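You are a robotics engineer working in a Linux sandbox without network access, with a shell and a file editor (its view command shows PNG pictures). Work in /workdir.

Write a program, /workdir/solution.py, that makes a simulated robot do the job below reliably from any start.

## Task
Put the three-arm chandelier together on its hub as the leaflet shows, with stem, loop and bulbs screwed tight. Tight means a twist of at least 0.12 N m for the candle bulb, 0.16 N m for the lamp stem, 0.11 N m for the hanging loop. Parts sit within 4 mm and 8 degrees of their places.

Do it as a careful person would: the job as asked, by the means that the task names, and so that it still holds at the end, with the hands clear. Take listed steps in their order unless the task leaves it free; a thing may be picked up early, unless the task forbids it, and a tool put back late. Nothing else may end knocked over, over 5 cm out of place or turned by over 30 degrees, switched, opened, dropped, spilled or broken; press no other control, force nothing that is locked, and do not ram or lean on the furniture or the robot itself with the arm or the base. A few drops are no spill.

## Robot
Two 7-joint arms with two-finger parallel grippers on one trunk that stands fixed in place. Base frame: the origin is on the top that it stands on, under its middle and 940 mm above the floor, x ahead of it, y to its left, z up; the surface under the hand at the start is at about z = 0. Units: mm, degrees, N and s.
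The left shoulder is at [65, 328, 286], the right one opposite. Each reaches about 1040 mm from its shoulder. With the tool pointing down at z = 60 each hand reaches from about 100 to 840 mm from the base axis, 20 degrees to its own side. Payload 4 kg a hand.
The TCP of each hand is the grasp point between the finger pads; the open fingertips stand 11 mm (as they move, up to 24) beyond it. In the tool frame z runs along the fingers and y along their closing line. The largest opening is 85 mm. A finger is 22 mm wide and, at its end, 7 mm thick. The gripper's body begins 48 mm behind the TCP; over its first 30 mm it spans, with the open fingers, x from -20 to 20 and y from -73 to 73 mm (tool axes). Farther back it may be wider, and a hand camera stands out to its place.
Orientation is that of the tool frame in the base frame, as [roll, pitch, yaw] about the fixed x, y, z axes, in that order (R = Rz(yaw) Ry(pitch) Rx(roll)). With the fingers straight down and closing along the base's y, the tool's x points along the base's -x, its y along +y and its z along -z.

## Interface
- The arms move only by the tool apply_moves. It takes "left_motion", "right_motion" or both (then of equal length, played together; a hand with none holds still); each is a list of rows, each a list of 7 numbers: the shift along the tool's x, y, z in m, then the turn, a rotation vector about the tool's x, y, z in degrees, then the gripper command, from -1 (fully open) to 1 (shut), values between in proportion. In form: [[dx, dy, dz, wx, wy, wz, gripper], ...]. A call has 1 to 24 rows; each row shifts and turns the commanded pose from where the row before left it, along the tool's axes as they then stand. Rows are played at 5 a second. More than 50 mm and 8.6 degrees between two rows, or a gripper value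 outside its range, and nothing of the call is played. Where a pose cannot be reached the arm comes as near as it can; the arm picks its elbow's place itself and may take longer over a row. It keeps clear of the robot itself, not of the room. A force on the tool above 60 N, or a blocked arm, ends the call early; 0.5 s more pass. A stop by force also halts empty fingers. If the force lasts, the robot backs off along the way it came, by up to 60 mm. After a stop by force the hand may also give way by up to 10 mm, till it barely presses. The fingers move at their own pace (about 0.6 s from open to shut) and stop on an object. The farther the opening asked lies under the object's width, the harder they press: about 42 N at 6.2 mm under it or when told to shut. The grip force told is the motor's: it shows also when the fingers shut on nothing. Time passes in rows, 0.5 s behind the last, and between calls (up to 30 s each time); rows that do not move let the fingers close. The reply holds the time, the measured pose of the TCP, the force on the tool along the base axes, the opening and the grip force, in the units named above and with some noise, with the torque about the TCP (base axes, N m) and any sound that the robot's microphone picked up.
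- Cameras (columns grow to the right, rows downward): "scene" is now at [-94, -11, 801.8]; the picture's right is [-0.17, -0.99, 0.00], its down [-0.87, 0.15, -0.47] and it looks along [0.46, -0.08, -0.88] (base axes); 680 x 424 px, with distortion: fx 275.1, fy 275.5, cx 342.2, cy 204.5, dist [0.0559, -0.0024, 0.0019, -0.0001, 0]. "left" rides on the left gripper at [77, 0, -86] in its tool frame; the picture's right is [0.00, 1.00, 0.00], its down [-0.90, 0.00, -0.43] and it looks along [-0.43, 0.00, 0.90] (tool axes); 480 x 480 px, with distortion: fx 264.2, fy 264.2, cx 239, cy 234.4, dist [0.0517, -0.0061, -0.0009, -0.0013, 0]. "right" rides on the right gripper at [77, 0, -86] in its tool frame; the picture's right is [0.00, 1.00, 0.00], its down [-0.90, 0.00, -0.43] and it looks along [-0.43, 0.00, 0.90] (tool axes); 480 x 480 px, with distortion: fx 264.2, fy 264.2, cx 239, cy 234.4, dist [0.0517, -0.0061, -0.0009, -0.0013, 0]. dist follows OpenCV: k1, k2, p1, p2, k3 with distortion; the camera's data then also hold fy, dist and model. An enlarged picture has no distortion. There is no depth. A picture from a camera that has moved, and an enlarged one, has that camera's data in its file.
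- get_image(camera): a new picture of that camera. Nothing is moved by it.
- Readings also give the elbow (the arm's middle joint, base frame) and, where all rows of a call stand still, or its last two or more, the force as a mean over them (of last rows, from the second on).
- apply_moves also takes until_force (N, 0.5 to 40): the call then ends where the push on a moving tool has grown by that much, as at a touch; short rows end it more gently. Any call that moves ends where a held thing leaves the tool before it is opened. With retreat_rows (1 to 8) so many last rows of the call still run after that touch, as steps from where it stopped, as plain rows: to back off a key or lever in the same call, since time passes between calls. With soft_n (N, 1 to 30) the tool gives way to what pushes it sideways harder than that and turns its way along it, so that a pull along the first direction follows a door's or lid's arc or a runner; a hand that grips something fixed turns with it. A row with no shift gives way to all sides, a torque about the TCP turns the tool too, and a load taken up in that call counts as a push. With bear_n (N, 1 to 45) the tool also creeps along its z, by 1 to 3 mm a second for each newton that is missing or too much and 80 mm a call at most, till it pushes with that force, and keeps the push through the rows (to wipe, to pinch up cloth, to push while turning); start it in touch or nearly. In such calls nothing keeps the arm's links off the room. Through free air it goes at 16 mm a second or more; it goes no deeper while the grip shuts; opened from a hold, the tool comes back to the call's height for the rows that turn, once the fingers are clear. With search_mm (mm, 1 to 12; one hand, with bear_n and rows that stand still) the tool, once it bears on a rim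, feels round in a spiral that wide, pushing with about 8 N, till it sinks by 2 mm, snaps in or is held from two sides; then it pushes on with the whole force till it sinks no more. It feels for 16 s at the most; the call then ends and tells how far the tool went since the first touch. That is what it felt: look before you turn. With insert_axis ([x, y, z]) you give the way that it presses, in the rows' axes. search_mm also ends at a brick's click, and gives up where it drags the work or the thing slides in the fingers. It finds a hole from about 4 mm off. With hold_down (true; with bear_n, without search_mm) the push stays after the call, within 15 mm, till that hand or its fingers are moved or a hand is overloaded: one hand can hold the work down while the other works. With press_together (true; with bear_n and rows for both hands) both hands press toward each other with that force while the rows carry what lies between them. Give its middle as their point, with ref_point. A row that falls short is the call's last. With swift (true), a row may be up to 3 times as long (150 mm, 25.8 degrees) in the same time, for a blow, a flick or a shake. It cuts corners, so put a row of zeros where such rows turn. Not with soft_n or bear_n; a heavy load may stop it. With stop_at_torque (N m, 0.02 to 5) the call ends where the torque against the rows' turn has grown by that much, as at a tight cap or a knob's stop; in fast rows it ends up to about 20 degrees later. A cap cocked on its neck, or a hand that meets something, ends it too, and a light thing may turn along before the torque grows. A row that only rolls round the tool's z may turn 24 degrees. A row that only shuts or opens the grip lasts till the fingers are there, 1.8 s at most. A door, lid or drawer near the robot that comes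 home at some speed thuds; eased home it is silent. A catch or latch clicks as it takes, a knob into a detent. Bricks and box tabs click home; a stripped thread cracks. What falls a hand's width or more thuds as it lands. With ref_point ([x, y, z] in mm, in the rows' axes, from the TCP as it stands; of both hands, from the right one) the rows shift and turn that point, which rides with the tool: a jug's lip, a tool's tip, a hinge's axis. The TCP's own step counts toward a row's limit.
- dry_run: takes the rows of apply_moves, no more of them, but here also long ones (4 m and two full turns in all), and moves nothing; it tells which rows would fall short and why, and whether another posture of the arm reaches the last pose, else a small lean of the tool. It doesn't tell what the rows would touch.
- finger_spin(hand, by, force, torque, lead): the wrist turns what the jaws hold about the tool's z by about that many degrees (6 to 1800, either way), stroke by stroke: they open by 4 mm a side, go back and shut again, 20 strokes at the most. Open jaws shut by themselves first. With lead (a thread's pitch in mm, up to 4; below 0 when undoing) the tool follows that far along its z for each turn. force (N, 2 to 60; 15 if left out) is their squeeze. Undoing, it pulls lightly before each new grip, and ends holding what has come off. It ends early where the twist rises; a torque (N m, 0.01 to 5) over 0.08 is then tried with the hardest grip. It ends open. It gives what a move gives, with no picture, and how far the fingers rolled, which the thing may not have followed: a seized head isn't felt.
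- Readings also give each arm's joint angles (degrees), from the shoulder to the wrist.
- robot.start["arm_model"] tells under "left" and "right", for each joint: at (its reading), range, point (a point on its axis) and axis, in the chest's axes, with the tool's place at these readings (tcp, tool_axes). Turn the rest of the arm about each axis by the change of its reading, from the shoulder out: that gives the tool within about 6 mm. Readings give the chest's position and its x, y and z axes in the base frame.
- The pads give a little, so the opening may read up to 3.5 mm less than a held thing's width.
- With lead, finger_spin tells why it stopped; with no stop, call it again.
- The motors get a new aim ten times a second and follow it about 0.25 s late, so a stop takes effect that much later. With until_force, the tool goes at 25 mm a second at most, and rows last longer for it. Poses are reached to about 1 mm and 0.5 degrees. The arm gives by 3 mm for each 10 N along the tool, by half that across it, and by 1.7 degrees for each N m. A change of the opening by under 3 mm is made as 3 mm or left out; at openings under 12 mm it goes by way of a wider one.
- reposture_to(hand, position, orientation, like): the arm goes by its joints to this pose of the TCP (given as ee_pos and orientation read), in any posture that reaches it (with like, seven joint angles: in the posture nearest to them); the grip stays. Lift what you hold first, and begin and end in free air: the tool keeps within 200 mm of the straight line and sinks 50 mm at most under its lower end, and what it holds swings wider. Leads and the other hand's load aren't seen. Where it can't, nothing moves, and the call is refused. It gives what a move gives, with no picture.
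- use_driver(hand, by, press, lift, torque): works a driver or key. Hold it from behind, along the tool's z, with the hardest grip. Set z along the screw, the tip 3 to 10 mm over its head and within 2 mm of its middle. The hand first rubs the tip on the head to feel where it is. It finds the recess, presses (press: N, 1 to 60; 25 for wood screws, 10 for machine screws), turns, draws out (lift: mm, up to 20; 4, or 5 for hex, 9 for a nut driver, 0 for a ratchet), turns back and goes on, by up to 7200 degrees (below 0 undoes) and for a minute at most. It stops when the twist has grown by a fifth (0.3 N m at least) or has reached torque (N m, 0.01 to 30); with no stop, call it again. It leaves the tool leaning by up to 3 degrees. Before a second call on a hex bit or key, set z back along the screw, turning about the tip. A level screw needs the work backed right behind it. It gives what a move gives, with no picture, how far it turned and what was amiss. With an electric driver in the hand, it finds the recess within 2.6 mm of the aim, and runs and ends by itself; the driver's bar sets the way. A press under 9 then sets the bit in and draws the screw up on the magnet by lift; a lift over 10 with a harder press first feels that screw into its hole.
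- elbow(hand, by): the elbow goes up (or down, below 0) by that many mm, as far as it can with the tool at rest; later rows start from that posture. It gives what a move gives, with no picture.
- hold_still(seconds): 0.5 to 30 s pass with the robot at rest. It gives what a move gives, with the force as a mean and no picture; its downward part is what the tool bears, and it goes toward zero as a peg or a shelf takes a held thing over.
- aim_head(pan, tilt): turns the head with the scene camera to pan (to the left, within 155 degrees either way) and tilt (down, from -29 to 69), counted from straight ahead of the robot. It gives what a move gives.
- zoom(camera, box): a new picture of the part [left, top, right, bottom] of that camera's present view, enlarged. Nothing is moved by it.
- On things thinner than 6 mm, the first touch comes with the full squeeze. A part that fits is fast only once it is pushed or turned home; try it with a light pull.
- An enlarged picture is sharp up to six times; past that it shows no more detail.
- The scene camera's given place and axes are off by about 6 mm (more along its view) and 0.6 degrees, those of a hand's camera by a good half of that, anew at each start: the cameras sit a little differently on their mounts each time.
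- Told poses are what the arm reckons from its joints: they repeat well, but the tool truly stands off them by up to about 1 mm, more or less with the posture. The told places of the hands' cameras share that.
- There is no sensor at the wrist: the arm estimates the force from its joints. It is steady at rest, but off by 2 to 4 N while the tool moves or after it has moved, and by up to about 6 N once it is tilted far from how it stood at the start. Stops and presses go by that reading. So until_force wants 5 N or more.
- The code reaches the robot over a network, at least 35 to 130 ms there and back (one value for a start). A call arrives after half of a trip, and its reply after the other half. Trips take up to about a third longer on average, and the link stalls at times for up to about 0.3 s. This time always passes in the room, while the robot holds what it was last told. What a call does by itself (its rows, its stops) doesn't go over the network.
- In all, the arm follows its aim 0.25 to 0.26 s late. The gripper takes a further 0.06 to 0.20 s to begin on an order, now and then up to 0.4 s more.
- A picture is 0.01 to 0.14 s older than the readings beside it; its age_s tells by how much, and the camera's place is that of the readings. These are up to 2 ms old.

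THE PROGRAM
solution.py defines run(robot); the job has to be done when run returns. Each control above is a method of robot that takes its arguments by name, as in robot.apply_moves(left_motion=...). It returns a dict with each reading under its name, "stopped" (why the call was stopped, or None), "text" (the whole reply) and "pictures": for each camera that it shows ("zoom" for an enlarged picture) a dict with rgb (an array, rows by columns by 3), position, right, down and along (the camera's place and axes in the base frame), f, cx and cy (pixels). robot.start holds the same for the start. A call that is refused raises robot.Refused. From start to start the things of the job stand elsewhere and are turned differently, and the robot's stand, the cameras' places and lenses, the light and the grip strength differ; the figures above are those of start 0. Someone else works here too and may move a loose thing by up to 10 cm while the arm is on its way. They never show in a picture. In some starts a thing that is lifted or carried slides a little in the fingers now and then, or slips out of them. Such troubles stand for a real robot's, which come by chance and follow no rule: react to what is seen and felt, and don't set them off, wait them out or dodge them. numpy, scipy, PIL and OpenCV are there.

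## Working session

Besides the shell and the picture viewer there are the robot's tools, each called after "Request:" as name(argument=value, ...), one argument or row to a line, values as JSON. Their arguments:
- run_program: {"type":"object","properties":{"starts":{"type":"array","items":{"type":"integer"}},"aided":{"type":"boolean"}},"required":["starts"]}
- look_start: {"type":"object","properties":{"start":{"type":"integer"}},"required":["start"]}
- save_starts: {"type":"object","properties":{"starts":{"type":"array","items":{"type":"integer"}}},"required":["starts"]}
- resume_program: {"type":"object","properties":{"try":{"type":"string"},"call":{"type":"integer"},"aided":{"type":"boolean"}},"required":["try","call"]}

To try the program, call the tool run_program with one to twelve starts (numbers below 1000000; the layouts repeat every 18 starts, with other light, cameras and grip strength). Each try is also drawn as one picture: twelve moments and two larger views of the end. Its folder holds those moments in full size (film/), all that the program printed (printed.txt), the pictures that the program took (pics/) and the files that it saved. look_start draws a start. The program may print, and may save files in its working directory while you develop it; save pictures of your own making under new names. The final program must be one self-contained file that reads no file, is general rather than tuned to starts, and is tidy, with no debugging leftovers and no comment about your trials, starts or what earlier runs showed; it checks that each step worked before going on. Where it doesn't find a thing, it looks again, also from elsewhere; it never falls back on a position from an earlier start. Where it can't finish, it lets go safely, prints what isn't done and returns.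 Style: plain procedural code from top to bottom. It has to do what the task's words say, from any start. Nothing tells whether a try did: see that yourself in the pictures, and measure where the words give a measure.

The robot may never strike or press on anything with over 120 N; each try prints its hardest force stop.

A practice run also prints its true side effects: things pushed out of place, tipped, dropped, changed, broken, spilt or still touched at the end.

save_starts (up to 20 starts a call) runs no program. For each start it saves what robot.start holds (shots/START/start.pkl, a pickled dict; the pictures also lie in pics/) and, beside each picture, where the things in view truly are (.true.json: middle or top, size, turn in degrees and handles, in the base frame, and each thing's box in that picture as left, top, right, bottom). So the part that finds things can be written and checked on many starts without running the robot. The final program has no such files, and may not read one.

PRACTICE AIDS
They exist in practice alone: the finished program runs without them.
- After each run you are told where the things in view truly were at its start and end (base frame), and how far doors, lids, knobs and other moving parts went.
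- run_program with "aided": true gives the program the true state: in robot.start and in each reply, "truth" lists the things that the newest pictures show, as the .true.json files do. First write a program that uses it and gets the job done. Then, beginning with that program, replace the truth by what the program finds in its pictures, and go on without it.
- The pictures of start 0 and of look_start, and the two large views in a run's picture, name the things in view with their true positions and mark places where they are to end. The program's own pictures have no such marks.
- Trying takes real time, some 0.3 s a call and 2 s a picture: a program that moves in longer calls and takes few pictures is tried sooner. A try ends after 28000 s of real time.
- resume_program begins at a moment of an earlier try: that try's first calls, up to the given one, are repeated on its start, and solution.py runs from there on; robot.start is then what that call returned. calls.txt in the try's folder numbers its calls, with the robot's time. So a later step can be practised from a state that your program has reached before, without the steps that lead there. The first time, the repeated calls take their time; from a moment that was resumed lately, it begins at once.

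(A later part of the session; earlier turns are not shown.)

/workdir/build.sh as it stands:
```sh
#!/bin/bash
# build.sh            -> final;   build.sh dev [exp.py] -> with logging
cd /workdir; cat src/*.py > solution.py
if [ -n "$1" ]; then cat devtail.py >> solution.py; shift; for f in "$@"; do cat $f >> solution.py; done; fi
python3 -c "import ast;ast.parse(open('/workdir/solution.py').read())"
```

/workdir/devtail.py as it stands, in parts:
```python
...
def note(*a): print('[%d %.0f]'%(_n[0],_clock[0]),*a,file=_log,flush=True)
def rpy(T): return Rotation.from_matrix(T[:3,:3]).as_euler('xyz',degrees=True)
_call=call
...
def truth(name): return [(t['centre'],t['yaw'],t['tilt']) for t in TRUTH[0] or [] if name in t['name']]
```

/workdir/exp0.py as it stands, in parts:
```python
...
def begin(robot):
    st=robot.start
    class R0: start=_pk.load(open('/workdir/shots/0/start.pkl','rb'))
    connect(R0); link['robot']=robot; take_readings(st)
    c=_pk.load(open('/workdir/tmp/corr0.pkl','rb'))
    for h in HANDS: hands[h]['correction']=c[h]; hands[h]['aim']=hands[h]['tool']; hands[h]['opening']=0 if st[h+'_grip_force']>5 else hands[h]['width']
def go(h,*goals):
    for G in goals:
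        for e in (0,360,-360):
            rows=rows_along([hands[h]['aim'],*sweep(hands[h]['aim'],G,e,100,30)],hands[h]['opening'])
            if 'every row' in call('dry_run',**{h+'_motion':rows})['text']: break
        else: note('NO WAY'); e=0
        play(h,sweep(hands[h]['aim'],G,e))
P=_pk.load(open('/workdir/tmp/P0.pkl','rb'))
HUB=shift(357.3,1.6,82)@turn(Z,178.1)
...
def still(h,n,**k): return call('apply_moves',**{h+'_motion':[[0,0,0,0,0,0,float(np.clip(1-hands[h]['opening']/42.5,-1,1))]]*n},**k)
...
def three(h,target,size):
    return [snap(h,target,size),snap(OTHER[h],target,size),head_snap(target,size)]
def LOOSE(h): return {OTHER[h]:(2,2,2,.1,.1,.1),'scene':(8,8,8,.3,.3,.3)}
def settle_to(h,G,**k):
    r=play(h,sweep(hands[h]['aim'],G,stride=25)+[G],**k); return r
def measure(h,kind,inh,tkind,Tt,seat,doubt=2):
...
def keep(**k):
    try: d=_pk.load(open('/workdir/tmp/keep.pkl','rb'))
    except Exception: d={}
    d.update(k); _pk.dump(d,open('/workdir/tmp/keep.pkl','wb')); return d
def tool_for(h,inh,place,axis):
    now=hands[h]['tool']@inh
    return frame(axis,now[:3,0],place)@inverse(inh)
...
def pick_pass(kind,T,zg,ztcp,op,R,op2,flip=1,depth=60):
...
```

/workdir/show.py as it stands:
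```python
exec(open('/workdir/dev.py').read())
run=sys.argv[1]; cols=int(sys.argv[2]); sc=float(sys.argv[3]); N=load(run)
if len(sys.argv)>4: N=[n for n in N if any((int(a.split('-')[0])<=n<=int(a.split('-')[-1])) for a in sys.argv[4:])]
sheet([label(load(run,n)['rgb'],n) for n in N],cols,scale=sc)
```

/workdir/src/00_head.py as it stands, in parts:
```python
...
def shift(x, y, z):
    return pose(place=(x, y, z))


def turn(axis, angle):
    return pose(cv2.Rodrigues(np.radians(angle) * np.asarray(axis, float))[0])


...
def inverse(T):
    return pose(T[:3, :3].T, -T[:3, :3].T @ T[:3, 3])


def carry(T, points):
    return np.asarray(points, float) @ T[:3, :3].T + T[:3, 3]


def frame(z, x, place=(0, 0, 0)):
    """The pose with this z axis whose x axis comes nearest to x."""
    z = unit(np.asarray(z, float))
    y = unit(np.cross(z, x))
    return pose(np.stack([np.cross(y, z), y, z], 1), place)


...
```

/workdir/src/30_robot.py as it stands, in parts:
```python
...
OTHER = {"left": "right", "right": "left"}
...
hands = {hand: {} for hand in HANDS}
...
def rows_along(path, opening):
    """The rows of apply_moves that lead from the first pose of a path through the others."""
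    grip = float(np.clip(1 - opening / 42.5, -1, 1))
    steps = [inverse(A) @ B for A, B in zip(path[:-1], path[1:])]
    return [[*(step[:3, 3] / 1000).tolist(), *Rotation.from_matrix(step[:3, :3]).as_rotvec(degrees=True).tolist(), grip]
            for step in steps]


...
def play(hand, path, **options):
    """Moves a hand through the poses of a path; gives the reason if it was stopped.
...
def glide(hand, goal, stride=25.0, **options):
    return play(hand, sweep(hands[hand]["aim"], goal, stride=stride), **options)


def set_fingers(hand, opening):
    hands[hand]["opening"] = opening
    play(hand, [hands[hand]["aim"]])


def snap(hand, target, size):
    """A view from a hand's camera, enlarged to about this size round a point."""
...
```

```bash
cd /workdir && cut -c1-220 runs/015_start0/log.txt
```

```text
[1 251]    . apply_moves l {'left_motion': 22} [237.9   8.1 182.9] F [-0.6 -0.6  0.7] M [ 0.   -0.15  0.09] w 50.8 g 0.1 j7 -7.7  
[2 254]    . apply_moves l {'left_motion': 13} [237.9   8.1 183.9] F [-0.1 -0.8 -0.1] M [ 0.14 -0.12 -0.04] w 50.8 g 0.1 j7 -98.1  
[3 254]    . apply_moves l {'left_motion': 1} [237.6   7.9 183.7] F [ 0.9 -0.6 -0.2] M [0.1  0.03 0.  ] w 50.8 g 0.0 j7 -93.7  
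[4 255]    . apply_moves l {'left_motion': 1} [237.4   7.9 183.4] F [-0.2 -0.2  0. ] M [ 0.1  -0.12 -0.01] w 50.8 g 0.2 j7 -89.0  
[5 256]    . apply_moves l {'left_motion': 1} [237.4   8.1 183.5] F [ 0.4 -1.1 -0.7] M [0.09 0.05 0.03] w 50.8 g 0.0 j7 -84.3  
[6 258]    . apply_moves l {'left_motion': 1} [237.3   8.2 183.5] F [ 0.3 -0.9 -0.7] M [0.05 0.04 0.02] w 34.4 g 41.7 j7 -84.3  
[7 258] E 20 -70.5 Mz [0.2  0.06 0.15] [-1.2 -1.5  1.1] [([239.0, 7.0, 171.0], 125.0, 2)] [([286.0, 5.0, 100.0], 177.0, 2)] []
[8 258] E 40 -57.8 Mz [0.03 0.01 0.  ] [-1.4 -1.  -0.7] [([239.0, 7.0, 171.0], 105.0, 2)] [([286.0, 5.0, 100.0], 177.0, 2)] []
[9 258] E 60 -47.0 Mz [-0.19  0.02 -0.01] [-1.2 -0.1 -0.3] [([239.0, 7.0, 170.0], 85.0, 2)] [([286.0, 5.0, 100.0], 177.0, 2)] []
[10 258] E 80 -37.2 Mz [-0.07 -0.01  0.05] [-1.   0.4  1.7] [([239.0, 7.0, 170.0], 65.0, 2)] [([286.0, 5.0, 100.0], 177.0, 2)] []
[11 258] E 85 -33.0 Mz [-0.37  0.21  0.03] [-1.   1.3  1.1] [([239.0, 7.0, 170.0], 60.0, 2)] [([286.0, 6.0, 100.0], 176.0, 2)] []
[12 258] E 90 -28.9 Mz [-0.02  0.07 -0.05] [-1.6 -1.2 -0.4] [([238.0, 7.0, 170.0], 55.0, 3)] [([286.0, 6.0, 100.0], 176.0, 3)] []
[13 258] E 95 -24.7 Mz [-0.14  0.22 -0.02] [-1.1 -0.3  0.9] [([238.0, 7.0, 170.0], 50.0, 3)] [([286.0, 6.0, 99.0], 176.0, 3)] []
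[14 258] E 100 -20.6 Mz [-0.13  0.4   0.03] [-0.1  1.1  0.6] [([238.0, 6.0, 170.0], 45.0, 3)] [([286.0, 5.0, 100.0], 176.0, 3)] []
[15 258] E 105 -17.1 Mz [-0.01  0.4   0.09] [-1.3  0.2  0.7] [([238.0, 7.0, 170.0], 41.0, 3)] [([286.0, 6.0, 100.0], 176.0, 3)] []
[16 258] E 110 -13.1 Mz [-0.05  0.36  0.18] [-0.6  0.1  0.7] [([238.0, 7.0, 170.0], 36.0, 3)] [([286.0, 6.0, 100.0], 176.0, 3)] []
[17 258] E 115 -8.8 Mz [0.02 0.29 0.23] [-1.2  0.6  0.2] [([238.0, 7.0, 170.0], 31.0, 3)] [([286.0, 6.0, 100.0], 176.0, 3)] []
[18 258] E 120 -4.9 Mz [0.22 0.37 0.39] [-0.1  0.6  0.3] [([238.0, 7.0, 170.0], 26.0, 3)] [([286.0, 6.0, 100.0], 176.0, 3)] []
[19 258] E 125 -1.7 Mz [0.14 0.37 0.57] [-0.9  1.8 -0.2] [([238.0, 8.0, 170.0], 22.0, 3)] [([286.0, 6.0, 100.0], 175.0, 3)] []
[20 258] E 130 1.9 Mz [0.23 0.23 0.9 ] [-0.7  3.3  1.2] [([238.0, 9.0, 170.0], 21.0, 4)] [([286.0, 7.0, 100.0], 173.0, 4)] []
[21 258] E 135 5.7 Mz [0.24 0.35 0.92] [1.2 3.1 1.2] [([239.0, 10.0, 170.0], 18.0, 4)] [([287.0, 7.0, 100.0], 171.0, 4)] []
[22 258] E 140 10.2 Mz [-0.13  0.16  0.51] [1.7 3.9 0.3] [([241.0, 10.0, 170.0], 14.0, 5)] [([289.0, 4.0, 100.0], 167.0, 5)] []
[23 258] E 145 14.2 Mz [0.08 0.26 0.59] [2.5 2.4 0.5] [([241.0, 10.0, 170.0], 11.0, 5)] [([289.0, 1.0, 100.0], 163.0, 5)] []
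[24 258] E 150 18.8 Mz [-0.12  0.25  0.65] [0.7 3.5 0.2] [([241.0, 10.0, 170.0], 7.0, 5)] [([288.0, -3.0, 100.0], 159.0, 5)] []
[25 258] E 155 22.5 Mz [-0.09  0.11  0.62] [3.  1.5 1.6] [([242.0, 10.0, 170.0], 3.0, 5)] [([288.0, -6.0, 100.0], 155.0, 5)] []
[26 258] E 160 26.6 Mz [-0.27  0.07  0.7 ] [3.3 2.7 0.4] [([242.0, 9.0, 170.0], -2.0, 5)] [([287.0, -11.0, 100.0], 150.0, 5)] []
[27 258] E 165 30.8 Mz [-0.21  0.03  0.64] [2.6 2.  0.2] [([242.0, 9.0, 170.0], -7.0, 5)] [([285.0, -14.0, 100.0], 146.0, 5)] []
[28 258] E 170 35.2 Mz [0.09 0.07 0.76] [3.5 2.7 0.9] [([243.0, 9.0, 170.0], -12.0, 5)] [([284.0, -17.0, 101.0], 141.0, 5)] []
[29 258] E 175 39.0 Mz [0.35 0.24 0.9 ] [4.4 2.1 0.8] [([244.0, 10.0, 171.0], -12.0, 5)] [([284.0, -17.0, 101.0], 140.0, 5)] []
[30 258] E 180 43.4 Mz [0.18 0.18 0.85] [2.2 4.6 0.6] [([244.0, 10.0, 171.0], -13.0, 5)] [([284.0, -16.0, 101.0], 140.0, 5)] []
[31 258] E 185 48.1 Mz [0.3  0.06 0.74] [1.  4.3 1.1] [([245.0, 10.0, 172.0], -12.0, 4)] [([284.0, -16.0, 101.0], 140.0, 4)] []
[32 258] E 190 52.4 Mz [ 0.5  -0.22  0.59] [-3.5  4.6  2.1] [([245.0, 10.0, 172.0], -12.0, 4)] [([284.0, -17.0, 101.0], 141.0, 4)] []
[33 258] E 195 56.1 Mz [ 0.32 -0.25  0.92] [-2.9  8.6  4.1] [([247.0, 10.0, 173.0], -13.0, 4)] [([285.0, -16.0, 102.0], 140.0, 4)] []
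[34 258] E 200 60.3 Mz [ 0.29 -0.04  1.12] [-2.5  8.9  5.1] [([248.0, 11.0, 173.0], -13.0, 4)] [([286.0, -16.0, 102.0], 139.0, 4)] []
[35 258] E 205 64.5 Mz [0.26 0.02 1.11] [-2.5  9.5  5.9] [([248.0, 10.0, 173.0], -13.0, 4)] [([286.0, -17.0, 102.0], 139.0, 4)] []
[36 258] E 210 69.5 Mz [ 0.44 -0.06  0.53] [-6.9  9.1  8.3] [([249.0, 7.0, 174.0], -11.0, 3)] [([286.0, -18.0, 102.0], 141.0, 3)] []
[37 258] E 215 73.2 Mz [0.19 0.06 0.63] [-3.3  8.   5.5] [([251.0, 5.0, 174.0], -11.0, 3)] [([289.0, -20.0, 102.0], 141.0, 3)] []
[38 258] E 220 77.5 Mz [ 0.45 -0.14  0.79] [-6.4  9.4  9.3] [([252.0, 5.0, 174.0], -11.0, 3)] [([289.0, -20.0, 102.0], 141.0, 3)] []
[39 258] E 225 82.7 Mz [ 0.3  -0.11  0.35] [-9.7  8.4  8.8] [([251.0, 0.0, 175.0], -8.0, 2)] [([288.0, -23.0, 102.0], 145.0, 2)] []
[40 258] E 230 87.2 Mz [ 0.45 -0.11  0.45] [-6.2  6.6  6.9] [([253.0, -2.0, 174.0], -7.0, 2)] [([291.0, -25.0, 102.0], 145.0, 2)] []
[41 258] E 235 91.8 Mz [ 0.07  0.12 -0.13] [-4.5  1.7  2.2] [([259.0, -9.0, 178.0], -4.0, 3)] [([295.0, -30.0, 104.0], 148.0, 3)] []
[42 258] E 240 96.6 Mz [-0.03  0.19 -0.11] [-3.3  2.5  2.4] [([259.0, -10.0, 179.0], -4.0, 3)] [([295.0, -30.0, 105.0], 148.0, 3)] []
[43 258] E 245 100.7 Mz [ 0.15  0.03 -0.07] [-3.1  1.2  2.3] [([258.0, -11.0, 179.0], -4.0, 3)] [([295.0, -31.0, 105.0], 148.0, 3)] []
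[44 258] E 250 105.4 Mz [ 0.12  0.13 -0.09] [-1.6  0.5  0. ] [([258.0, -12.0, 179.0], -4.0, 3)] [([294.0, -31.0, 105.0], 149.0, 3)] ['stopped in row 2 (left hand): the held thing left the tool; the commanded pose is now 
[45 258] E 255 109.7 Mz [ 0.16  0.1  -0.15] [-0.7 -0.1 -0.3] [([257.0, -12.0, 178.0], -4.0, 3)] [([294.0, -31.0, 105.0], 149.0, 3)] []
[46 258] E 260 114.3 Mz [ 0.17  0.14 -0.16] [-0.9  0.5  0.3] [([257.0, -13.0, 179.0], -3.0, 4)] [([294.0, -32.0, 105.0], 149.0, 4)] []
```

```bash
cd /workdir
cat >> exp0.py <<'EOF'
def strokes(h,kind,op,lead,n,tq=0.25):
    for k in range(n):
        A=hands[h]['aim']
        r=play(h,[A@turn(Z,a)@shift(0,0,a/360*lead) for a in np.linspace(0,180,19)[1:]],stop_at_torque=tq)
        snap(OTHER[h],hands[h]['tool'][:3,3]-Z*30,170); note('E',k,[t for t in truth(kind) if t[0][2]>100],truth('lamp hub'),'rolled',rpy(inverse(A)@hands[h]['tool'])[2])
        if r: break
        set_fingers(h,op); A=hands[h]['aim']
        play(h,[A@turn(Z,-a) for a in np.linspace(0,180,9)[1:]]); set_fingers(h,0)
EOF
cat > exp1.py <<'EOF'
def run(robot):
    begin(robot); h='left'; H=HUB@turn(Z,-1)
    glide(h,shift(0,0,110)@hands[h]['aim'])
    kind='cover'; T=P[kind]; G=frame(-Z,X,T[:3,3]+Z*21.5); hands[h]['opening']=72
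    go(h,shift(0,0,250)@G); glide(h,shift(0,0,45)@G); glide(h,G,until_force=10); set_fingers(h,0)
    inh=inverse(hands[h]['tool'])@T; glide(h,shift(0,0,250)@G)
    S=carry(H,(0,0,40))
    go(h,frame(-Z,X,S+Z*170),frame(-Z,X,S+Z*45)); still(h,1)
    inh,H=measure(h,kind,inh,'hub',H,(0,0,40),3)
    settle_to(h,tool_for(h,inh,carry(H,(0,0,46)),Z))
    inh,H=measure(h,kind,inh,'hub',H,(0,0,40),1)
    glide(h,tool_for(h,inh,carry(H,(0,0,5)),Z),stride=4,until_force=6)
    note('E rel',carry(inverse(H),(hands[h]['tool']@inh)[:3,3]))
    set_fingers(h,72); glide(h,shift(0,0,190)@hands[h]['aim']); three(h,S,130); note(truth('cover'))
    kind='stem'
    inh=pick_pass(kind,P[kind],41,37,45,None,45,flip=-1,depth=69)
    go(h,frame(-Z,X,(357,150,320)),frame(-Z,X,S+Z*200),frame(-Z,X,S+Z*(69+25))); still(h,1)
    inh,H=measure(h,kind,inh,'hub',H,(0,0,40),3)
    settle_to(h,tool_for(h,inh,carry(H,(0,0,46)),Z))
    inh,H=measure(h,kind,inh,'hub',H,(0,0,40),1)
    glide(h,tool_for(h,inh,carry(H,(0,0,22)),Z),stride=2,until_force=6)
    note('E rel',carry(inverse(H),(hands[h]['tool']@inh)[:3,3]))
    keep(H=H)
    strokes(h,kind,45,1.5,14)
EOF
./build.sh dev exp0.py exp1.py
```

```text
(no output)
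```

Request:
resume_program(
  try="014_start0",
  call=198,
  aided=true,
)

```text
start 0: the program ran to its end; ended at 398 s after 92 calls; force stops 0; side effects: pl stem is still touched; picture: runs/016_start0/film.png
truly, at the start (base frame, mm): lamp arm middle [188.0, 143.0, 14.0], turned 137.0 degrees; drip cup middle [163.0, -206.0, 12.0], turned 111.0 degrees; candle sleeve middle [171.0, -390.0, 23.0], turned -168.0 degrees; lamp arm middle [343.0, 225.0, 23.0], turned 49.0 degrees; drip cup middle [310.0, -196.0, 15.0], turned -92.0 degrees; candle sleeve middle [274.0, -131.0, 23.0], turned 148.0 degrees; lamp arm middle [601.0, 117.0, 10.0], turned 123.0 degrees; drip cup middle [389.0, -137.0, 12.0], turned 137.0 degrees; candle sleeve middle [557.0, -233.0, 13.0], turned -92.0 degrees; hub cover middle [421.0, 309.0, 17.0], turned -9.0 degrees; candle bulb middle [420.0, -244.0, 26.0], turned -120.0 degrees; candle bulb middle [297.0, -286.0, 26.0], turned 93.0 degrees; candle bulb middle [504.0, -347.0, 26.0], turned -72.0 degrees; lamp stem middle [497.0, -161.0, 25.0], turned 115.0 degrees; hanging loop middle [441.0, -306.0, 17.0], turned -101.0 degrees; lamp hub middle [357.0, 2.0, 73.0], turned -92.0 degrees
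truly, at the end (base frame, mm): lamp arm middle [286.0, 5.0, 100.0], turned 177.0 degrees; drip cup middle [163.0, -206.0, 12.0], turned 111.0 degrees; candle sleeve middle [171.0, -390.0, 23.0], turned -168.0 degrees; lamp arm middle [343.0, 225.0, 23.0], turned 49.0 degrees; drip cup middle [241.0, 8.0, 95.0], turned -9.0 degrees; candle sleeve middle [241.0, 7.0, 116.0], turned -132.0 degrees; lamp arm middle [601.0, 117.0, 10.0], turned 123.0 degrees; drip cup middle [389.0, -137.0, 12.0], turned 137.0 degrees; candle sleeve middle [557.0, -233.0, 13.0], turned -92.0 degrees; hub cover middle [357.0, 2.0, 97.0], turned -7.0 degrees; candle bulb middle [239.0, 7.0, 170.0], turned 30.0 degrees; candle bulb middle [297.0, -286.0, 26.0], turned 93.0 degrees; candle bulb middle [504.0, -347.0, 26.0], turned -72.0 degrees; lamp stem middle [357.0, 2.0, 163.0], turned 0.0 degrees; hanging loop middle [441.0, -306.0, 17.0], turned -101.0 degrees; lamp hub middle [357.0, 2.0, 73.0], turned -93.0 degrees
```

```bash
cd /workdir && grep -v "_motion': [0-9]*} " runs/016_start0/log.txt | cut -c1-240 ; python3 show.py 016_start0 9 0.3
```

```text
[5 281]    . apply_moves l {'left_motion': 2, 'until_force': 10} [420.9 309.6  30.2] F [-0.8 -1.1  0.3] M [ 0.15 -0.24  0.08] w 72.0 g 0.0 j7 -10.4  
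[15 291] M cover [0.72 0.73] rel [ 0.23  1.57 23.53] inh [-1.3  -0.14 22.29] [0.26 0.06] target [356.23   3.04 120.58] [ 0.15 -0.26]
[19 293] M cover [0.8  0.73] rel [-0.34  0.37  5.77] inh [-1.39  0.05 22.21] [0.18 0.05] target [356.16   2.81 120.72] [ 0.07 -0.31]
[20 296]    . apply_moves l {'left_motion': 11, 'until_force': 6} [357.7   1.9 111.4] F [-0.1  0.4  1.7] M [-0.05  0.13  0.02] w 57.2 g 41.6 j7 -61.2 stopped in row 11 (left hand): the force on the tool changed by as much as was asked; the 
[20 296] E rel [-0.32  1.07  8.48]
[25 299] [([357.0, 2.0, 97.0], -8.0, 6)]
[30 305] E moved [-0.87  0.02 -0.29  0.33  0.81  0.  ] 0.7096178549612199
[32 308]    . apply_moves r {'right_motion': 2, 'until_force': 10} [ 482.7 -167.3   37. ] F [ 2.1  1.9 -0.2] M [-0.07  0.18  0.15] w 44.8 g 0.1 j7 -126.7  
[43 322] E at handover [-0.42 -0.37  1.21 -0.23  0.19 -0.  ] 0.7614439376867128
[45 326]    . apply_moves l {'left_motion': 3, 'until_force': 8} [400.3 228.5 230.8] F [-1.4 -1.8  0. ] M [ 0.12 -0.02  0.29] w 45.2 g 0.0 j7 147.6  
[65 344] M stem [0.67 0.32] rel [-0.91  1.3  26.11] inh [-0.14  0.08 69.67] [-0.2 -0.1] target [356.29   2.92 120.74] [ 0.25 -0.33]
[69 346] M stem [0.73 0.34] rel [ 0.19 -0.16  6.17] inh [-0.33 -0.25 69.36] [-0.2  -0.16] target [356.11   2.92 121.07] [ 0.21 -0.43]
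[70 349]    . apply_moves l {'left_motion': 13, 'until_force': 6} [356.9   2.3 178.7] F [ 0.7 -0.3  0.1] M [0.01 0.16 0.08] w 32.0 g 41.9 j7 -72.3 stopped in row 13 (left hand): the force on the tool changed by as much as was asked; the com
[70 349] E rel [-0.38 -0.04 28.28]
[71 354]    . apply_moves l {'left_motion': 18, 'stop_at_torque': 0.25} [356.9   2.3 178. ] F [ 0.3 -1.4 -2.6] M [ 0.02 -0.13  0.05] w 32.0 g 41.7 j7 81.3  
[72 354] E 0 [([357.0, 2.0, 166.0], -92.0, 0)] [([357.0, 2.0, 73.0], -94.0, 0)] rolled -179.9958110907058
[76 365]    . apply_moves l {'left_motion': 18, 'stop_at_torque': 0.25} [356.7   2.7 178.1] F [-0.3 -0.8 -2.8] M [-0.03  0.04  0.12] w 32.0 g 41.6 j7 132.8  
[77 365] E 1 [([356.0, 2.0, 165.0], 88.0, 0)] [([357.0, 2.0, 73.0], -93.0, 0)] rolled 179.89930416002235
[81 376]    . apply_moves l {'left_motion': 18, 'stop_at_torque': 0.25} [356.4   2.2 177.3] F [ 0.3  0.  -3.2] M [-0.18 -0.01 -0.04] w 32.0 g 41.9 j7 153.8  
[82 376] E 2 [([355.0, 2.0, 164.0], -92.0, 1)] [([357.0, 2.0, 73.0], -93.0, 1)] rolled 179.99930187326137
[86 388]    . apply_moves l {'left_motion': 18, 'stop_at_torque': 0.25} [356.4   2.1 177.8] F [ 0.4 -1.2 -2.1] M [-0.03 -0.24  0.05] w 32.0 g 41.6 j7 157.4  
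[87 388] E 3 [([355.0, 2.0, 164.0], 88.0, 1)] [([357.0, 2.0, 73.0], -93.0, 1)] rolled -179.8007026874737
[91 398]    . apply_moves l {'left_motion': 18, 'stop_at_torque': 0.25} [356.7   3.  177.5] F [-0.9  0.1 -0.1] M [-0.02 -0.08  0.04] w 32.0 g 42.0 j7 83.9 stopped in row 11 (left hand): the torque grew by the amount asked; the commanded pos
[92 398] E 4 [([357.0, 2.0, 163.0], 0.0, 0)] [([357.0, 2.0, 73.0], -93.0, 0)] rolled 88.19980569442765
```

View /workdir/tmp/m.png

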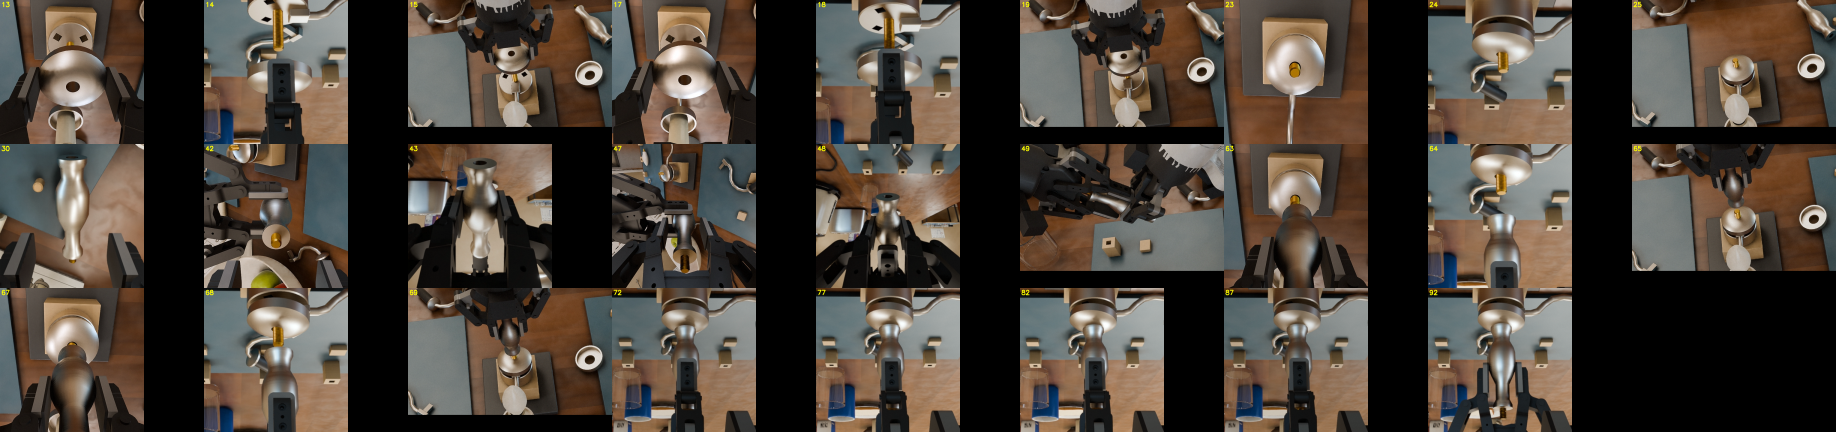

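```bash
cd /workdir && tail -1 runs/016_start0/calls.txt && cat > exp1.py <<'EOF'
def curve(h,kind,steps):
    for st in steps:
        G=hands[h]['aim']@turn(Z,st)
        r=_call('apply_moves',left_motion=rows_along([hands[h]['aim'],G,G],0)); hands[h]['aim']=G; _n[0]+=1
        snap('right',hands[h]['tool'][:3,3]-30*Z,400)
        note('E',st,'tool yaw %.1f'%rpy(hands[h]['tool'])[2],'Mz',hands[h]['torque'][2],[t for t in truth(kind) if t[0][2]>100],truth('stem')[0][1],truth('lamp hub')[0][1],[l for l in r['text'].split('\n') if not l.startswith(_STD)])
        if hands[h]['torque'][2]>.5 and st>0: break
def run(robot):
    begin(robot); h='left'; H=keep()['H']
    curve(h,'stem',[0]+[3]*8); curve(h,'stem',[-3]*14)
    A=hands[h]['aim']; play(h,[A@turn(Z,a) for a in np.arange(1,21)*4],stop_at_torque=.25); curve(h,'stem',[0])
    set_fingers(h,45); glide(h,shift(0,0,140)@hands[h]['aim'])
    kind='loop'; St=H@shift(0,0,25); S=carry(St,(0,0,112))
    inh=pick_pass(kind,P[kind],6,35,38,frame(-Z,X,(0,0,45)),20,flip=-1)
    go(h,frame(-Z,X,(357,150,320)),frame(-Z,X,S+Z*100),frame(-Z,X,S+Z*(45+25))); still(h,1)
    inh,St=measure(h,kind,inh,'stem',St,(0,0,112),3)
    settle_to(h,tool_for(h,inh,carry(St,(0,0,118)),Z))
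    inh,St=measure(h,kind,inh,'stem',St,(0,0,112),1)
    glide(h,tool_for(h,inh,carry(St,(0,0,98)),Z),stride=2,until_force=6)
    note('E rel',carry(inverse(St),(hands[h]['tool']@inh)[:3,3]))
    keep(St=St)
    strokes(h,kind,50,1.25,12)
    curve(h,'loop',[0]+[3]*8); curve(h,'loop',[-3]*14)
EOF
./build.sh dev exp0.py exp1.py
```

```text
290 397.5 s zoom
```

Request:
resume_program(
  try="016_start0",
  call=290,
  aided=true,
)

```text
start 0: the program ran to its end; ended at 568 s after 172 calls; force stops 0; side effects: pl loop is still touched; picture: runs/017_start0/film.png
truly, at the start (base frame, mm): lamp arm middle [188.0, 143.0, 14.0], turned 137.0 degrees; drip cup middle [163.0, -206.0, 12.0], turned 111.0 degrees; candle sleeve middle [171.0, -390.0, 23.0], turned -168.0 degrees; lamp arm middle [343.0, 225.0, 23.0], turned 49.0 degrees; drip cup middle [310.0, -196.0, 15.0], turned -92.0 degrees; candle sleeve middle [274.0, -131.0, 23.0], turned 148.0 degrees; lamp arm middle [601.0, 117.0, 10.0], turned 123.0 degrees; drip cup middle [389.0, -137.0, 12.0], turned 137.0 degrees; candle sleeve middle [557.0, -233.0, 13.0], turned -92.0 degrees; hub cover middle [421.0, 309.0, 17.0], turned -9.0 degrees; candle bulb middle [420.0, -244.0, 26.0], turned -120.0 degrees; candle bulb middle [297.0, -286.0, 26.0], turned 93.0 degrees; candle bulb middle [504.0, -347.0, 26.0], turned -72.0 degrees; lamp stem middle [497.0, -161.0, 25.0], turned 115.0 degrees; hanging loop middle [441.0, -306.0, 17.0], turned -101.0 degrees; lamp hub middle [357.0, 2.0, 73.0], turned -92.0 degrees
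truly, at the end (base frame, mm): lamp arm middle [286.0, 4.0, 100.0], turned 178.0 degrees; drip cup middle [163.0, -206.0, 12.0], turned 111.0 degrees; candle sleeve middle [171.0, -390.0, 23.0], turned -168.0 degrees; lamp arm middle [343.0, 225.0, 23.0], turned 49.0 degrees; drip cup middle [242.0, 6.0, 95.0], turned -8.0 degrees; candle sleeve middle [241.0, 6.0, 116.0], turned -132.0 degrees; lamp arm middle [601.0, 117.0, 10.0], turned 123.0 degrees; drip cup middle [389.0, -137.0, 12.0], turned 137.0 degrees; candle sleeve middle [557.0, -233.0, 13.0], turned -92.0 degrees; hub cover middle [357.0, 2.0, 97.0], turned -7.0 degrees; candle bulb middle [239.0, 6.0, 170.0], turned 31.0 degrees; candle bulb middle [297.0, -286.0, 26.0], turned 93.0 degrees; candle bulb middle [504.0, -347.0, 26.0], turned -72.0 degrees; lamp stem middle [357.0, 2.0, 163.0], turned -68.0 degrees; hanging loop middle [357.0, 2.0, 234.0], turned 133.0 degrees; lamp hub middle [357.0, 2.0, 73.0], turned -92.0 degrees
```

```bash
cd /workdir && grep -v "_motion': [0-9]*} " runs/017_start0/log.txt | cut -c1-200 ; python3 show.py 017_start0 7 0.35 50-110
```

```text
[2 0] E 0 tool yaw -88.0 Mz 0.05 [([357.0, 2.0, 163.0], 0.0, 0)] 0.0 -93.0 []
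[4 0] E 3 tool yaw -90.6 Mz 0.12 [([357.0, 2.0, 163.0], -3.0, 0)] -3.0 -93.0 []
[6 0] E 3 tool yaw -93.8 Mz 0.11 [([357.0, 2.0, 163.0], -6.0, 0)] -6.0 -93.0 []
[8 0] E 3 tool yaw -96.8 Mz 0.16 [([357.0, 2.0, 163.0], -9.0, 0)] -9.0 -93.0 []
[10 0] E 3 tool yaw -99.9 Mz 0.19 [([357.0, 2.0, 163.0], -12.0, 0)] -12.0 -93.0 []
[12 0] E 3 tool yaw -102.5 Mz 0.15 [([357.0, 2.0, 163.0], -15.0, 0)] -15.0 -93.0 []
[14 0] E 3 tool yaw -105.6 Mz -0.03 [([357.0, 2.0, 163.0], -18.0, 0)] -18.0 -93.0 []
[16 0] E 3 tool yaw -108.9 Mz -0.01 [([357.0, 2.0, 163.0], -21.0, 0)] -21.0 -93.0 []
[18 0] E 3 tool yaw -111.7 Mz 0.07 [([357.0, 2.0, 163.0], -24.0, 0)] -24.0 -93.0 []
[20 0] E -3 tool yaw -108.7 Mz 0.03 [([357.0, 2.0, 163.0], -21.0, 0)] -21.0 -93.0 []
[22 0] E -3 tool yaw -106.1 Mz 0.06 [([357.0, 2.0, 163.0], -18.0, 0)] -18.0 -93.0 []
[24 0] E -3 tool yaw -102.9 Mz 0.11 [([357.0, 2.0, 163.0], -15.0, 0)] -15.0 -93.0 []
[26 0] E -3 tool yaw -99.9 Mz 0.16 [([357.0, 2.0, 163.0], -12.0, 0)] -12.0 -93.0 []
[28 0] E -3 tool yaw -97.0 Mz 0.15 [([357.0, 2.0, 163.0], -9.0, 0)] -9.0 -93.0 []
[30 0] E -3 tool yaw -93.8 Mz 0.21 [([357.0, 2.0, 163.0], -6.0, 0)] -6.0 -93.0 []
[32 0] E -3 tool yaw -90.7 Mz 0.1 [([357.0, 2.0, 163.0], -3.0, 0)] -3.0 -93.0 []
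[34 0] E -3 tool yaw -87.7 Mz -0.1 [([357.0, 2.0, 163.0], 0.0, 0)] 0.0 -93.0 []
[36 0] E -3 tool yaw -84.6 Mz 0.01 [([357.0, 2.0, 163.0], 3.0, 0)] 3.0 -93.0 []
[38 0] E -3 tool yaw -81.9 Mz -0.08 [([357.0, 2.0, 163.0], 6.0, 0)] 6.0 -93.0 []
[40 0] E -3 tool yaw -78.8 Mz -0.06 [([357.0, 2.0, 163.0], 9.0, 0)] 9.0 -93.0 []
[42 0] E -3 tool yaw -75.7 Mz -0.04 [([357.0, 2.0, 163.0], 12.0, 0)] 12.0 -93.0 []
[44 0] E -3 tool yaw -72.8 Mz -0.08 [([357.0, 2.0, 163.0], 15.0, 0)] 15.0 -93.0 []
[46 0] E -3 tool yaw -69.7 Mz -0.09 [([357.0, 2.0, 163.0], 18.0, 0)] 18.0 -93.0 []
[47 428]    . apply_moves l {'left_motion': 20, 'stop_at_torque': 0.25} [357.1   2.4 177.1] F [ 1.1 -1.2 -0.1] M [-0.21 -0.18  0.11] w 32.0 g 41.6 j7 135.7  
[49 428] E 0 tool yaw -149.6 Mz 0.11 [([357.0, 2.0, 163.0], -62.0, 0)] -62.0 -94.0 []
[56 437] E moved [ 0.16 -0.3   0.86 -0.66 -2.4  -0.12] 0.4921175377569371
[58 440]    . apply_moves r {'right_motion': 2, 'until_force': 10} [ 459.8 -310.9   35.2] F [ 0.  -0.1 -0.8] M [-0.07 -0.03  0.18] w 38.4 g 0.1 j7 21.0  
[69 458] E at handover [ 0.27  1.46  0.31 -0.36 -0.18  3.14] 0.6515902101549356
[71 462]    . apply_moves l {'left_motion': 3, 'until_force': 8} [398.1 244.1 231.7] F [-0.9 -0.8  0.7] M [0.19 0.05 0.32] w 20.0 g 0.1 j7 149.6  
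[82 470]    . dry left hand would fall short: row 4, 5, 6, 7 (row 4: joint 6, 7 at its end (1 is at the shoulder); short by 6.0 mm and 8.0 degrees; another posture of the arm reaches the last pose)
[83 470]    . dry left hand would fall short: row 3, 4, 5, 6, 7, 8, 9, 16, 17, 18 (row 3: joint 6, 7 at its end (1 is at the shoulder); short by 2.0 mm and 10.0 degrees; another posture of the arm rea
[94 479] M loop [0.72 0.68] rel [ 1.28  0.02 24.29] inh [-0.96  0.09 45.72] [-1.1  -0.81] target [356.67   2.28 218.19] [ 0.34 -0.28]
[98 481] M loop [0.67 0.62] rel [-0.02 -0.68  6.36] inh [-0.9  -0.06 46.03] [-1.19 -1.42] target [356.5    2.47 217.83] [ 0.26 -0.26]
[99 484]    . apply_moves l {'left_motion': 11, 'until_force': 6} [358.2   1.  256. ] F [ 0.5 -0.9  0.1] M [-0.32  0.26 -0.03] w 8.0 g 41.9 j7 -68.4 stopped in row 11 (left hand): the force on the too
[99 484] E rel [  0.17   0.74 104.18]
[100 489]    . apply_moves l {'left_motion': 18, 'stop_at_torque': 0.25} [358.6   0.8 255.5] F [ 1.  -0.9 -1.1] M [-0.25 -0.6   0.12] w 8.0 g 41.8 j7 84.7  
[101 489] E 0 [([360.0, 1.0, 237.0], 180.0, 1)] [([358.0, 2.0, 73.0], -93.0, 1)] rolled -179.99999999999997
[105 500]    . apply_moves l {'left_motion': 18, 'stop_at_torque': 0.25} [358.1   1.1 255.5] F [ 0.5 -0.8  0.9] M [-0.23 -0.74  0.16] w 8.0 g 42.2 j7 133.9  
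[106 500] E 1 [([359.0, 1.0, 236.0], 0.0, 1)] [([357.0, 2.0, 73.0], -93.0, 1)] rolled 179.9811484634223
[110 512]    . apply_moves l {'left_motion': 18, 'stop_at_torque': 0.25} [358.5   0.8 255.4] F [ 0.8 -1.4 -1.1] M [-0.32 -0.62 -0.08] w 8.0 g 41.7 j7 151.2  
[111 512] E 2 [([359.0, 1.0, 236.0], 180.0, 1)] [([357.0, 2.0, 73.0], -93.0, 1)] rolled -179.91570734116735
[115 523]    . apply_moves l {'left_motion': 18, 'stop_at_torque': 0.25} [358.6   1.1 255.4] F [ 1.2 -0.6 -0.9] M [-0.35 -0.57  0.02] w 8.0 g 42.1 j7 152.1  
[116 523] E 3 [([359.0, 1.0, 235.0], -1.0, 1)] [([357.0, 2.0, 73.0], -93.0, 1)] rolled -179.81414242374413
[120 535]    . apply_moves l {'left_motion': 18, 'stop_at_torque': 0.25} [359.7   1.  254.7] F [ 1.6 -1.3 -2. ] M [-0.36 -0.49  0.14] w 8.0 g 41.6 j7 153.8  
[121 535] E 4 [([360.0, 1.0, 235.0], 180.0, 1)] [([357.0, 2.0, 73.0], -92.0, 1)] rolled -179.815705660377
[125 544]    . apply_moves l {'left_motion': 18, 'stop_at_torque': 0.25} [358.4   0.8 255.6] F [ 0.6  0.5 -0.4] M [0.03 0.1  0.  ] w 8.0 g 41.4 j7 57.3 stopped in row 7 (left hand): the torque grew by
[126 544] E 5 [([357.0, 2.0, 234.0], 115.0, 0)] [([357.0, 2.0, 73.0], -92.0, 0)] rolled 65.07836551310628
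[128 544] E 0 tool yaw -65.1 Mz 0.06 [([358.0, 2.0, 234.0], 115.0, 0)] -69.0 -92.0 []
[130 544] E 3 tool yaw -68.0 Mz 0.0 [([357.0, 2.0, 234.0], 112.0, 0)] -69.0 -92.0 []
[132 544] E 3 tool yaw -71.0 Mz 0.04 [([358.0, 2.0, 234.0], 109.0, 0)] -69.0 -92.0 []
[134 544] E 3 tool yaw -74.0 Mz -0.07 [([358.0, 2.0, 234.0], 106.0, 0)] -69.0 -92.0 []
[136 544] E 3 tool yaw -77.2 Mz 0.09 [([358.0, 2.0, 234.0], 103.0, 0)] -69.0 -92.0 []
[138 544] E 3 tool yaw -79.9 Mz 0.12 [([358.0, 2.0, 234.0], 100.0, 0)] -69.0 -92.0 []
[140 544] E 3 tool yaw -83.1 Mz 0.05 [([358.0, 2.0, 234.0], 97.0, 0)] -69.0 -92.0 []
[142 544] E 3 tool yaw -85.9 Mz 0.06 [([358.0, 2.0, 234.0], 94.0, 0)] -69.0 -92.0 []
[144 544] E 3 tool yaw -88.9 Mz 0.11 [([358.0, 2.0, 234.0], 91.0, 0)] -69.0 -92.0 []
[146 544] E -3 tool yaw -86.4 Mz 0.12 [([358.0, 2.0, 234.0], 94.0, 0)] -69.0 -92.0 []
[148 544] E -3 tool yaw -83.3 Mz 0.04 [([358.0, 2.0, 234.0], 97.0, 0)] -68.0 -92.0 []
[150 544] E -3 tool yaw -80.1 Mz 0.09 [([358.0, 2.0, 234.0], 100.0, 0)] -68.0 -92.0 []
[152 544] E -3 tool yaw -77.3 Mz 0.21 [([358.0, 2.0, 234.0], 103.0, 0)] -68.0 -92.0 []
[154 544] E -3 tool yaw -74.2 Mz 0.13 [([358.0, 2.0, 234.0], 106.0, 0)] -68.0 -92.0 []
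[156 544] E -3 tool yaw -71.1 Mz 0.06 [([358.0, 2.0, 234.0], 109.0, 0)] -68.0 -92.0 []
[158 544] E -3 tool yaw -68.0 Mz 0.03 [([358.0, 2.0, 234.0], 112.0, 0)] -68.0 -92.0 []
[160 544] E -3 tool yaw -65.1 Mz -0.01 [([357.0, 2.0, 234.0], 115.0, 0)] -68.0 -92.0 []
[162 544] E -3 tool yaw -62.2 Mz 0.02 [([357.0, 2.0, 234.0], 118.0, 0)] -68.0 -92.0 []
[164 544] E -3 tool yaw -58.9 Mz 0.0 [([357.0, 2.0, 234.0], 121.0, 0)] -68.0 -92.0 []
[166 544] E -3 tool yaw -56.2 Mz 0.0 [([357.0, 2.0, 234.0], 124.0, 0)] -68.0 -92.0 []
[168 544] E -3 tool yaw -53.1 Mz -0.04 [([357.0, 2.0, 234.0], 127.0, 0)] -68.0 -92.0 []
[170 544] E -3 tool yaw -50.0 Mz -0.09 [([357.0, 2.0, 234.0], 130.0, 0)] -68.0 -92.0 []
[172 544] E -3 tool yaw -47.1 Mz 0.03 [([357.0, 2.0, 234.0], 133.0, 0)] -68.0 -92.0 []
```

View /workdir/tmp/m.png

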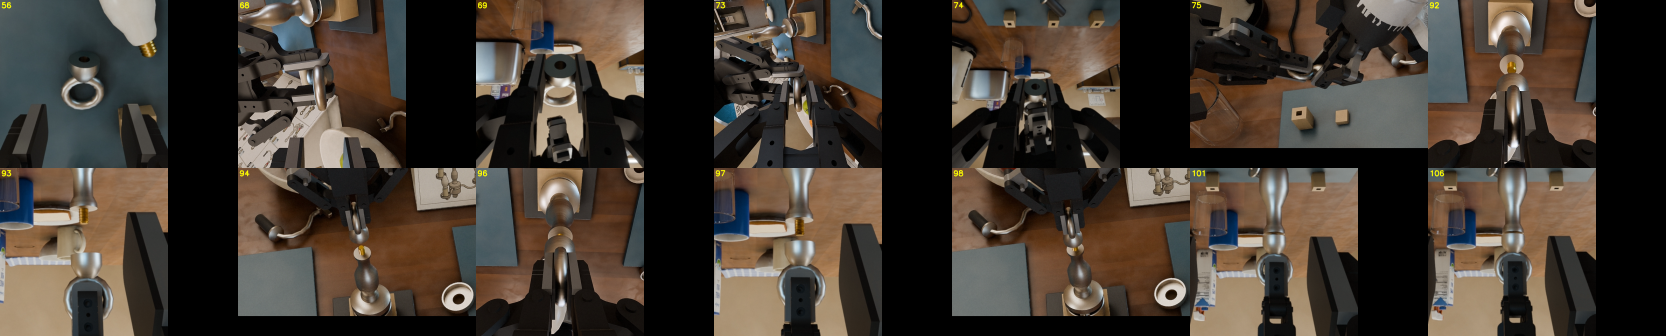

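```bash
cd /workdir
cat >> exp0.py <<'EOF'
def curve(h,kind,steps,lim=.5):
    for st in steps:
        G=hands[h]['aim']@turn(Z,st)
        r=_call('apply_moves',left_motion=rows_along([hands[h]['aim'],G,G],hands[h]['opening'])); hands[h]['aim']=G; _n[0]+=1
        snap('right',hands[h]['tool'][:3,3]-30*Z,400)
        note('E',st,'tool yaw %.1f'%rpy(hands[h]['tool'])[2],'Mz',hands[h]['torque'][2],[t for t in truth(kind) if t[0][2]>100],truth('stem')[0][1],truth('lamp hub')[0][1],[l for l in r['text'].split('\n') if not l.startswith(_STD)])
        if hands[h]['torque'][2]>lim and st>0: break
def rundown(h,kind,op,lead):
    s=hands[h]; home=s['aim']; at=0; total=0
    for k in range(60):
        if at>=179:
            set_fingers(h,op); A=s['aim']; play(h,[A@turn(Z,-a) for a in np.linspace(0,180,9)[1:]]); set_fingers(h,0); at-=180; total+=180
        P_=lambda a: home@turn(Z,a)@shift(0,0,(a+total)/360*lead)
        r=play(h,[P_(a) for a in np.arange(at+5,max(181,at+6),5)],stop_at_torque=float(max(.08,.3-s['torque'][2])))
        at=(rpy(inverse(home)@s['tool'])[2]+90)%360-90
        if r:
            at+=2; play(h,[P_(at)]*2); note('E stop at',total+at,s['torque'][2],'j7',s['joints'][6])
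            if s['torque'][2]>.27: break
    held=s['torque'][2]; set_fingers(h,op); note('E twist',held-s['torque'][2]); set_fingers(h,0)
EOF
cat > exp1.py <<'EOF'
def run(robot):
    begin(robot); h='left'; H=keep()['H']
    set_fingers(h,45); A=hands[h]['aim']; play(h,[A@turn(Z,-a) for a in np.linspace(0,240,12)[1:]]); set_fingers(h,0)
    rundown(h,'stem',45,1.5)
    curve(h,'stem',[0]+[-3]*7+[3]*16,.5)
    held=hands[h]['torque'][2]; set_fingers(h,45); note('E twist',held-hands[h]['torque'][2]); glide(h,shift(0,0,140)@hands[h]['aim'])
    kind='loop'; St=H@shift(0,0,25); S=carry(St,(0,0,112))
    inh=pick_pass(kind,P[kind],6,35,38,frame(-Z,X,(0,0,45)),20,flip=-1)
    go(h,frame(-Z,X,(357,150,320)),frame(-Z,X,S+Z*100),frame(-Z,X,S+Z*(45+25))); still(h,1)
    inh,St=measure(h,kind,inh,'stem',St,(0,0,112),3)
    settle_to(h,tool_for(h,inh,carry(St,(0,0,118)),Z))
    inh,St=measure(h,kind,inh,'stem',St,(0,0,112),1)
    glide(h,tool_for(h,inh,carry(St,(0,0,98)),Z),stride=2,until_force=6)
    note('E rel',carry(inverse(St),(hands[h]['tool']@inh)[:3,3]))
    rundown(h,kind,50,1.25)
    curve(h,'loop',[0]+[-3]*7+[3]*20,.65)
    held=hands[h]['torque'][2]; set_fingers(h,45); note('E twist',held-hands[h]['torque'][2])
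EOF
./build.sh dev exp0.py exp1.py
```

```text
(no output)
```

Request:
resume_program(
  try="017_start0",
  call=339,
  aided=true,
)

```text
start 0: the program ran to its end; ended at 666 s after 194 calls; force stops 0; side effects: none; picture: runs/018_start0/film.png
truly, at the start (base frame, mm): lamp arm middle [188.0, 143.0, 14.0], turned 137.0 degrees; drip cup middle [163.0, -206.0, 12.0], turned 111.0 degrees; candle sleeve middle [171.0, -390.0, 23.0], turned -168.0 degrees; lamp arm middle [343.0, 225.0, 23.0], turned 49.0 degrees; drip cup middle [310.0, -196.0, 15.0], turned -92.0 degrees; candle sleeve middle [274.0, -131.0, 23.0], turned 148.0 degrees; lamp arm middle [601.0, 117.0, 10.0], turned 123.0 degrees; drip cup middle [389.0, -137.0, 12.0], turned 137.0 degrees; candle sleeve middle [557.0, -233.0, 13.0], turned -92.0 degrees; hub cover middle [421.0, 309.0, 17.0], turned -9.0 degrees; candle bulb middle [420.0, -244.0, 26.0], turned -120.0 degrees; candle bulb middle [297.0, -286.0, 26.0], turned 93.0 degrees; candle bulb middle [504.0, -347.0, 26.0], turned -72.0 degrees; lamp stem middle [497.0, -161.0, 25.0], turned 115.0 degrees; hanging loop middle [441.0, -306.0, 17.0], turned -101.0 degrees; lamp hub middle [357.0, 2.0, 73.0], turned -92.0 degrees
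truly, at the end (base frame, mm): lamp arm middle [287.0, 12.0, 101.0], turned 172.0 degrees; drip cup middle [163.0, -206.0, 12.0], turned 111.0 degrees; candle sleeve middle [171.0, -390.0, 23.0], turned -168.0 degrees; lamp arm middle [343.0, 225.0, 23.0], turned 49.0 degrees; drip cup middle [242.0, 18.0, 98.0], turned -13.0 degrees; candle sleeve middle [243.0, 17.0, 119.0], turned -136.0 degrees; lamp arm middle [601.0, 117.0, 10.0], turned 123.0 degrees; drip cup middle [389.0, -137.0, 12.0], turned 137.0 degrees; candle sleeve middle [557.0, -233.0, 13.0], turned -92.0 degrees; hub cover middle [356.0, 3.0, 98.0], turned -12.0 degrees; candle bulb middle [243.0, 18.0, 173.0], turned 25.0 degrees; candle bulb middle [297.0, -286.0, 26.0], turned 93.0 degrees; candle bulb middle [504.0, -347.0, 26.0], turned -72.0 degrees; lamp stem middle [357.0, 2.0, 162.0], turned 50.0 degrees; hanging loop middle [357.0, 2.0, 233.0], turned 117.0 degrees; lamp hub middle [357.0, 2.0, 73.0], turned -98.0 degrees
```

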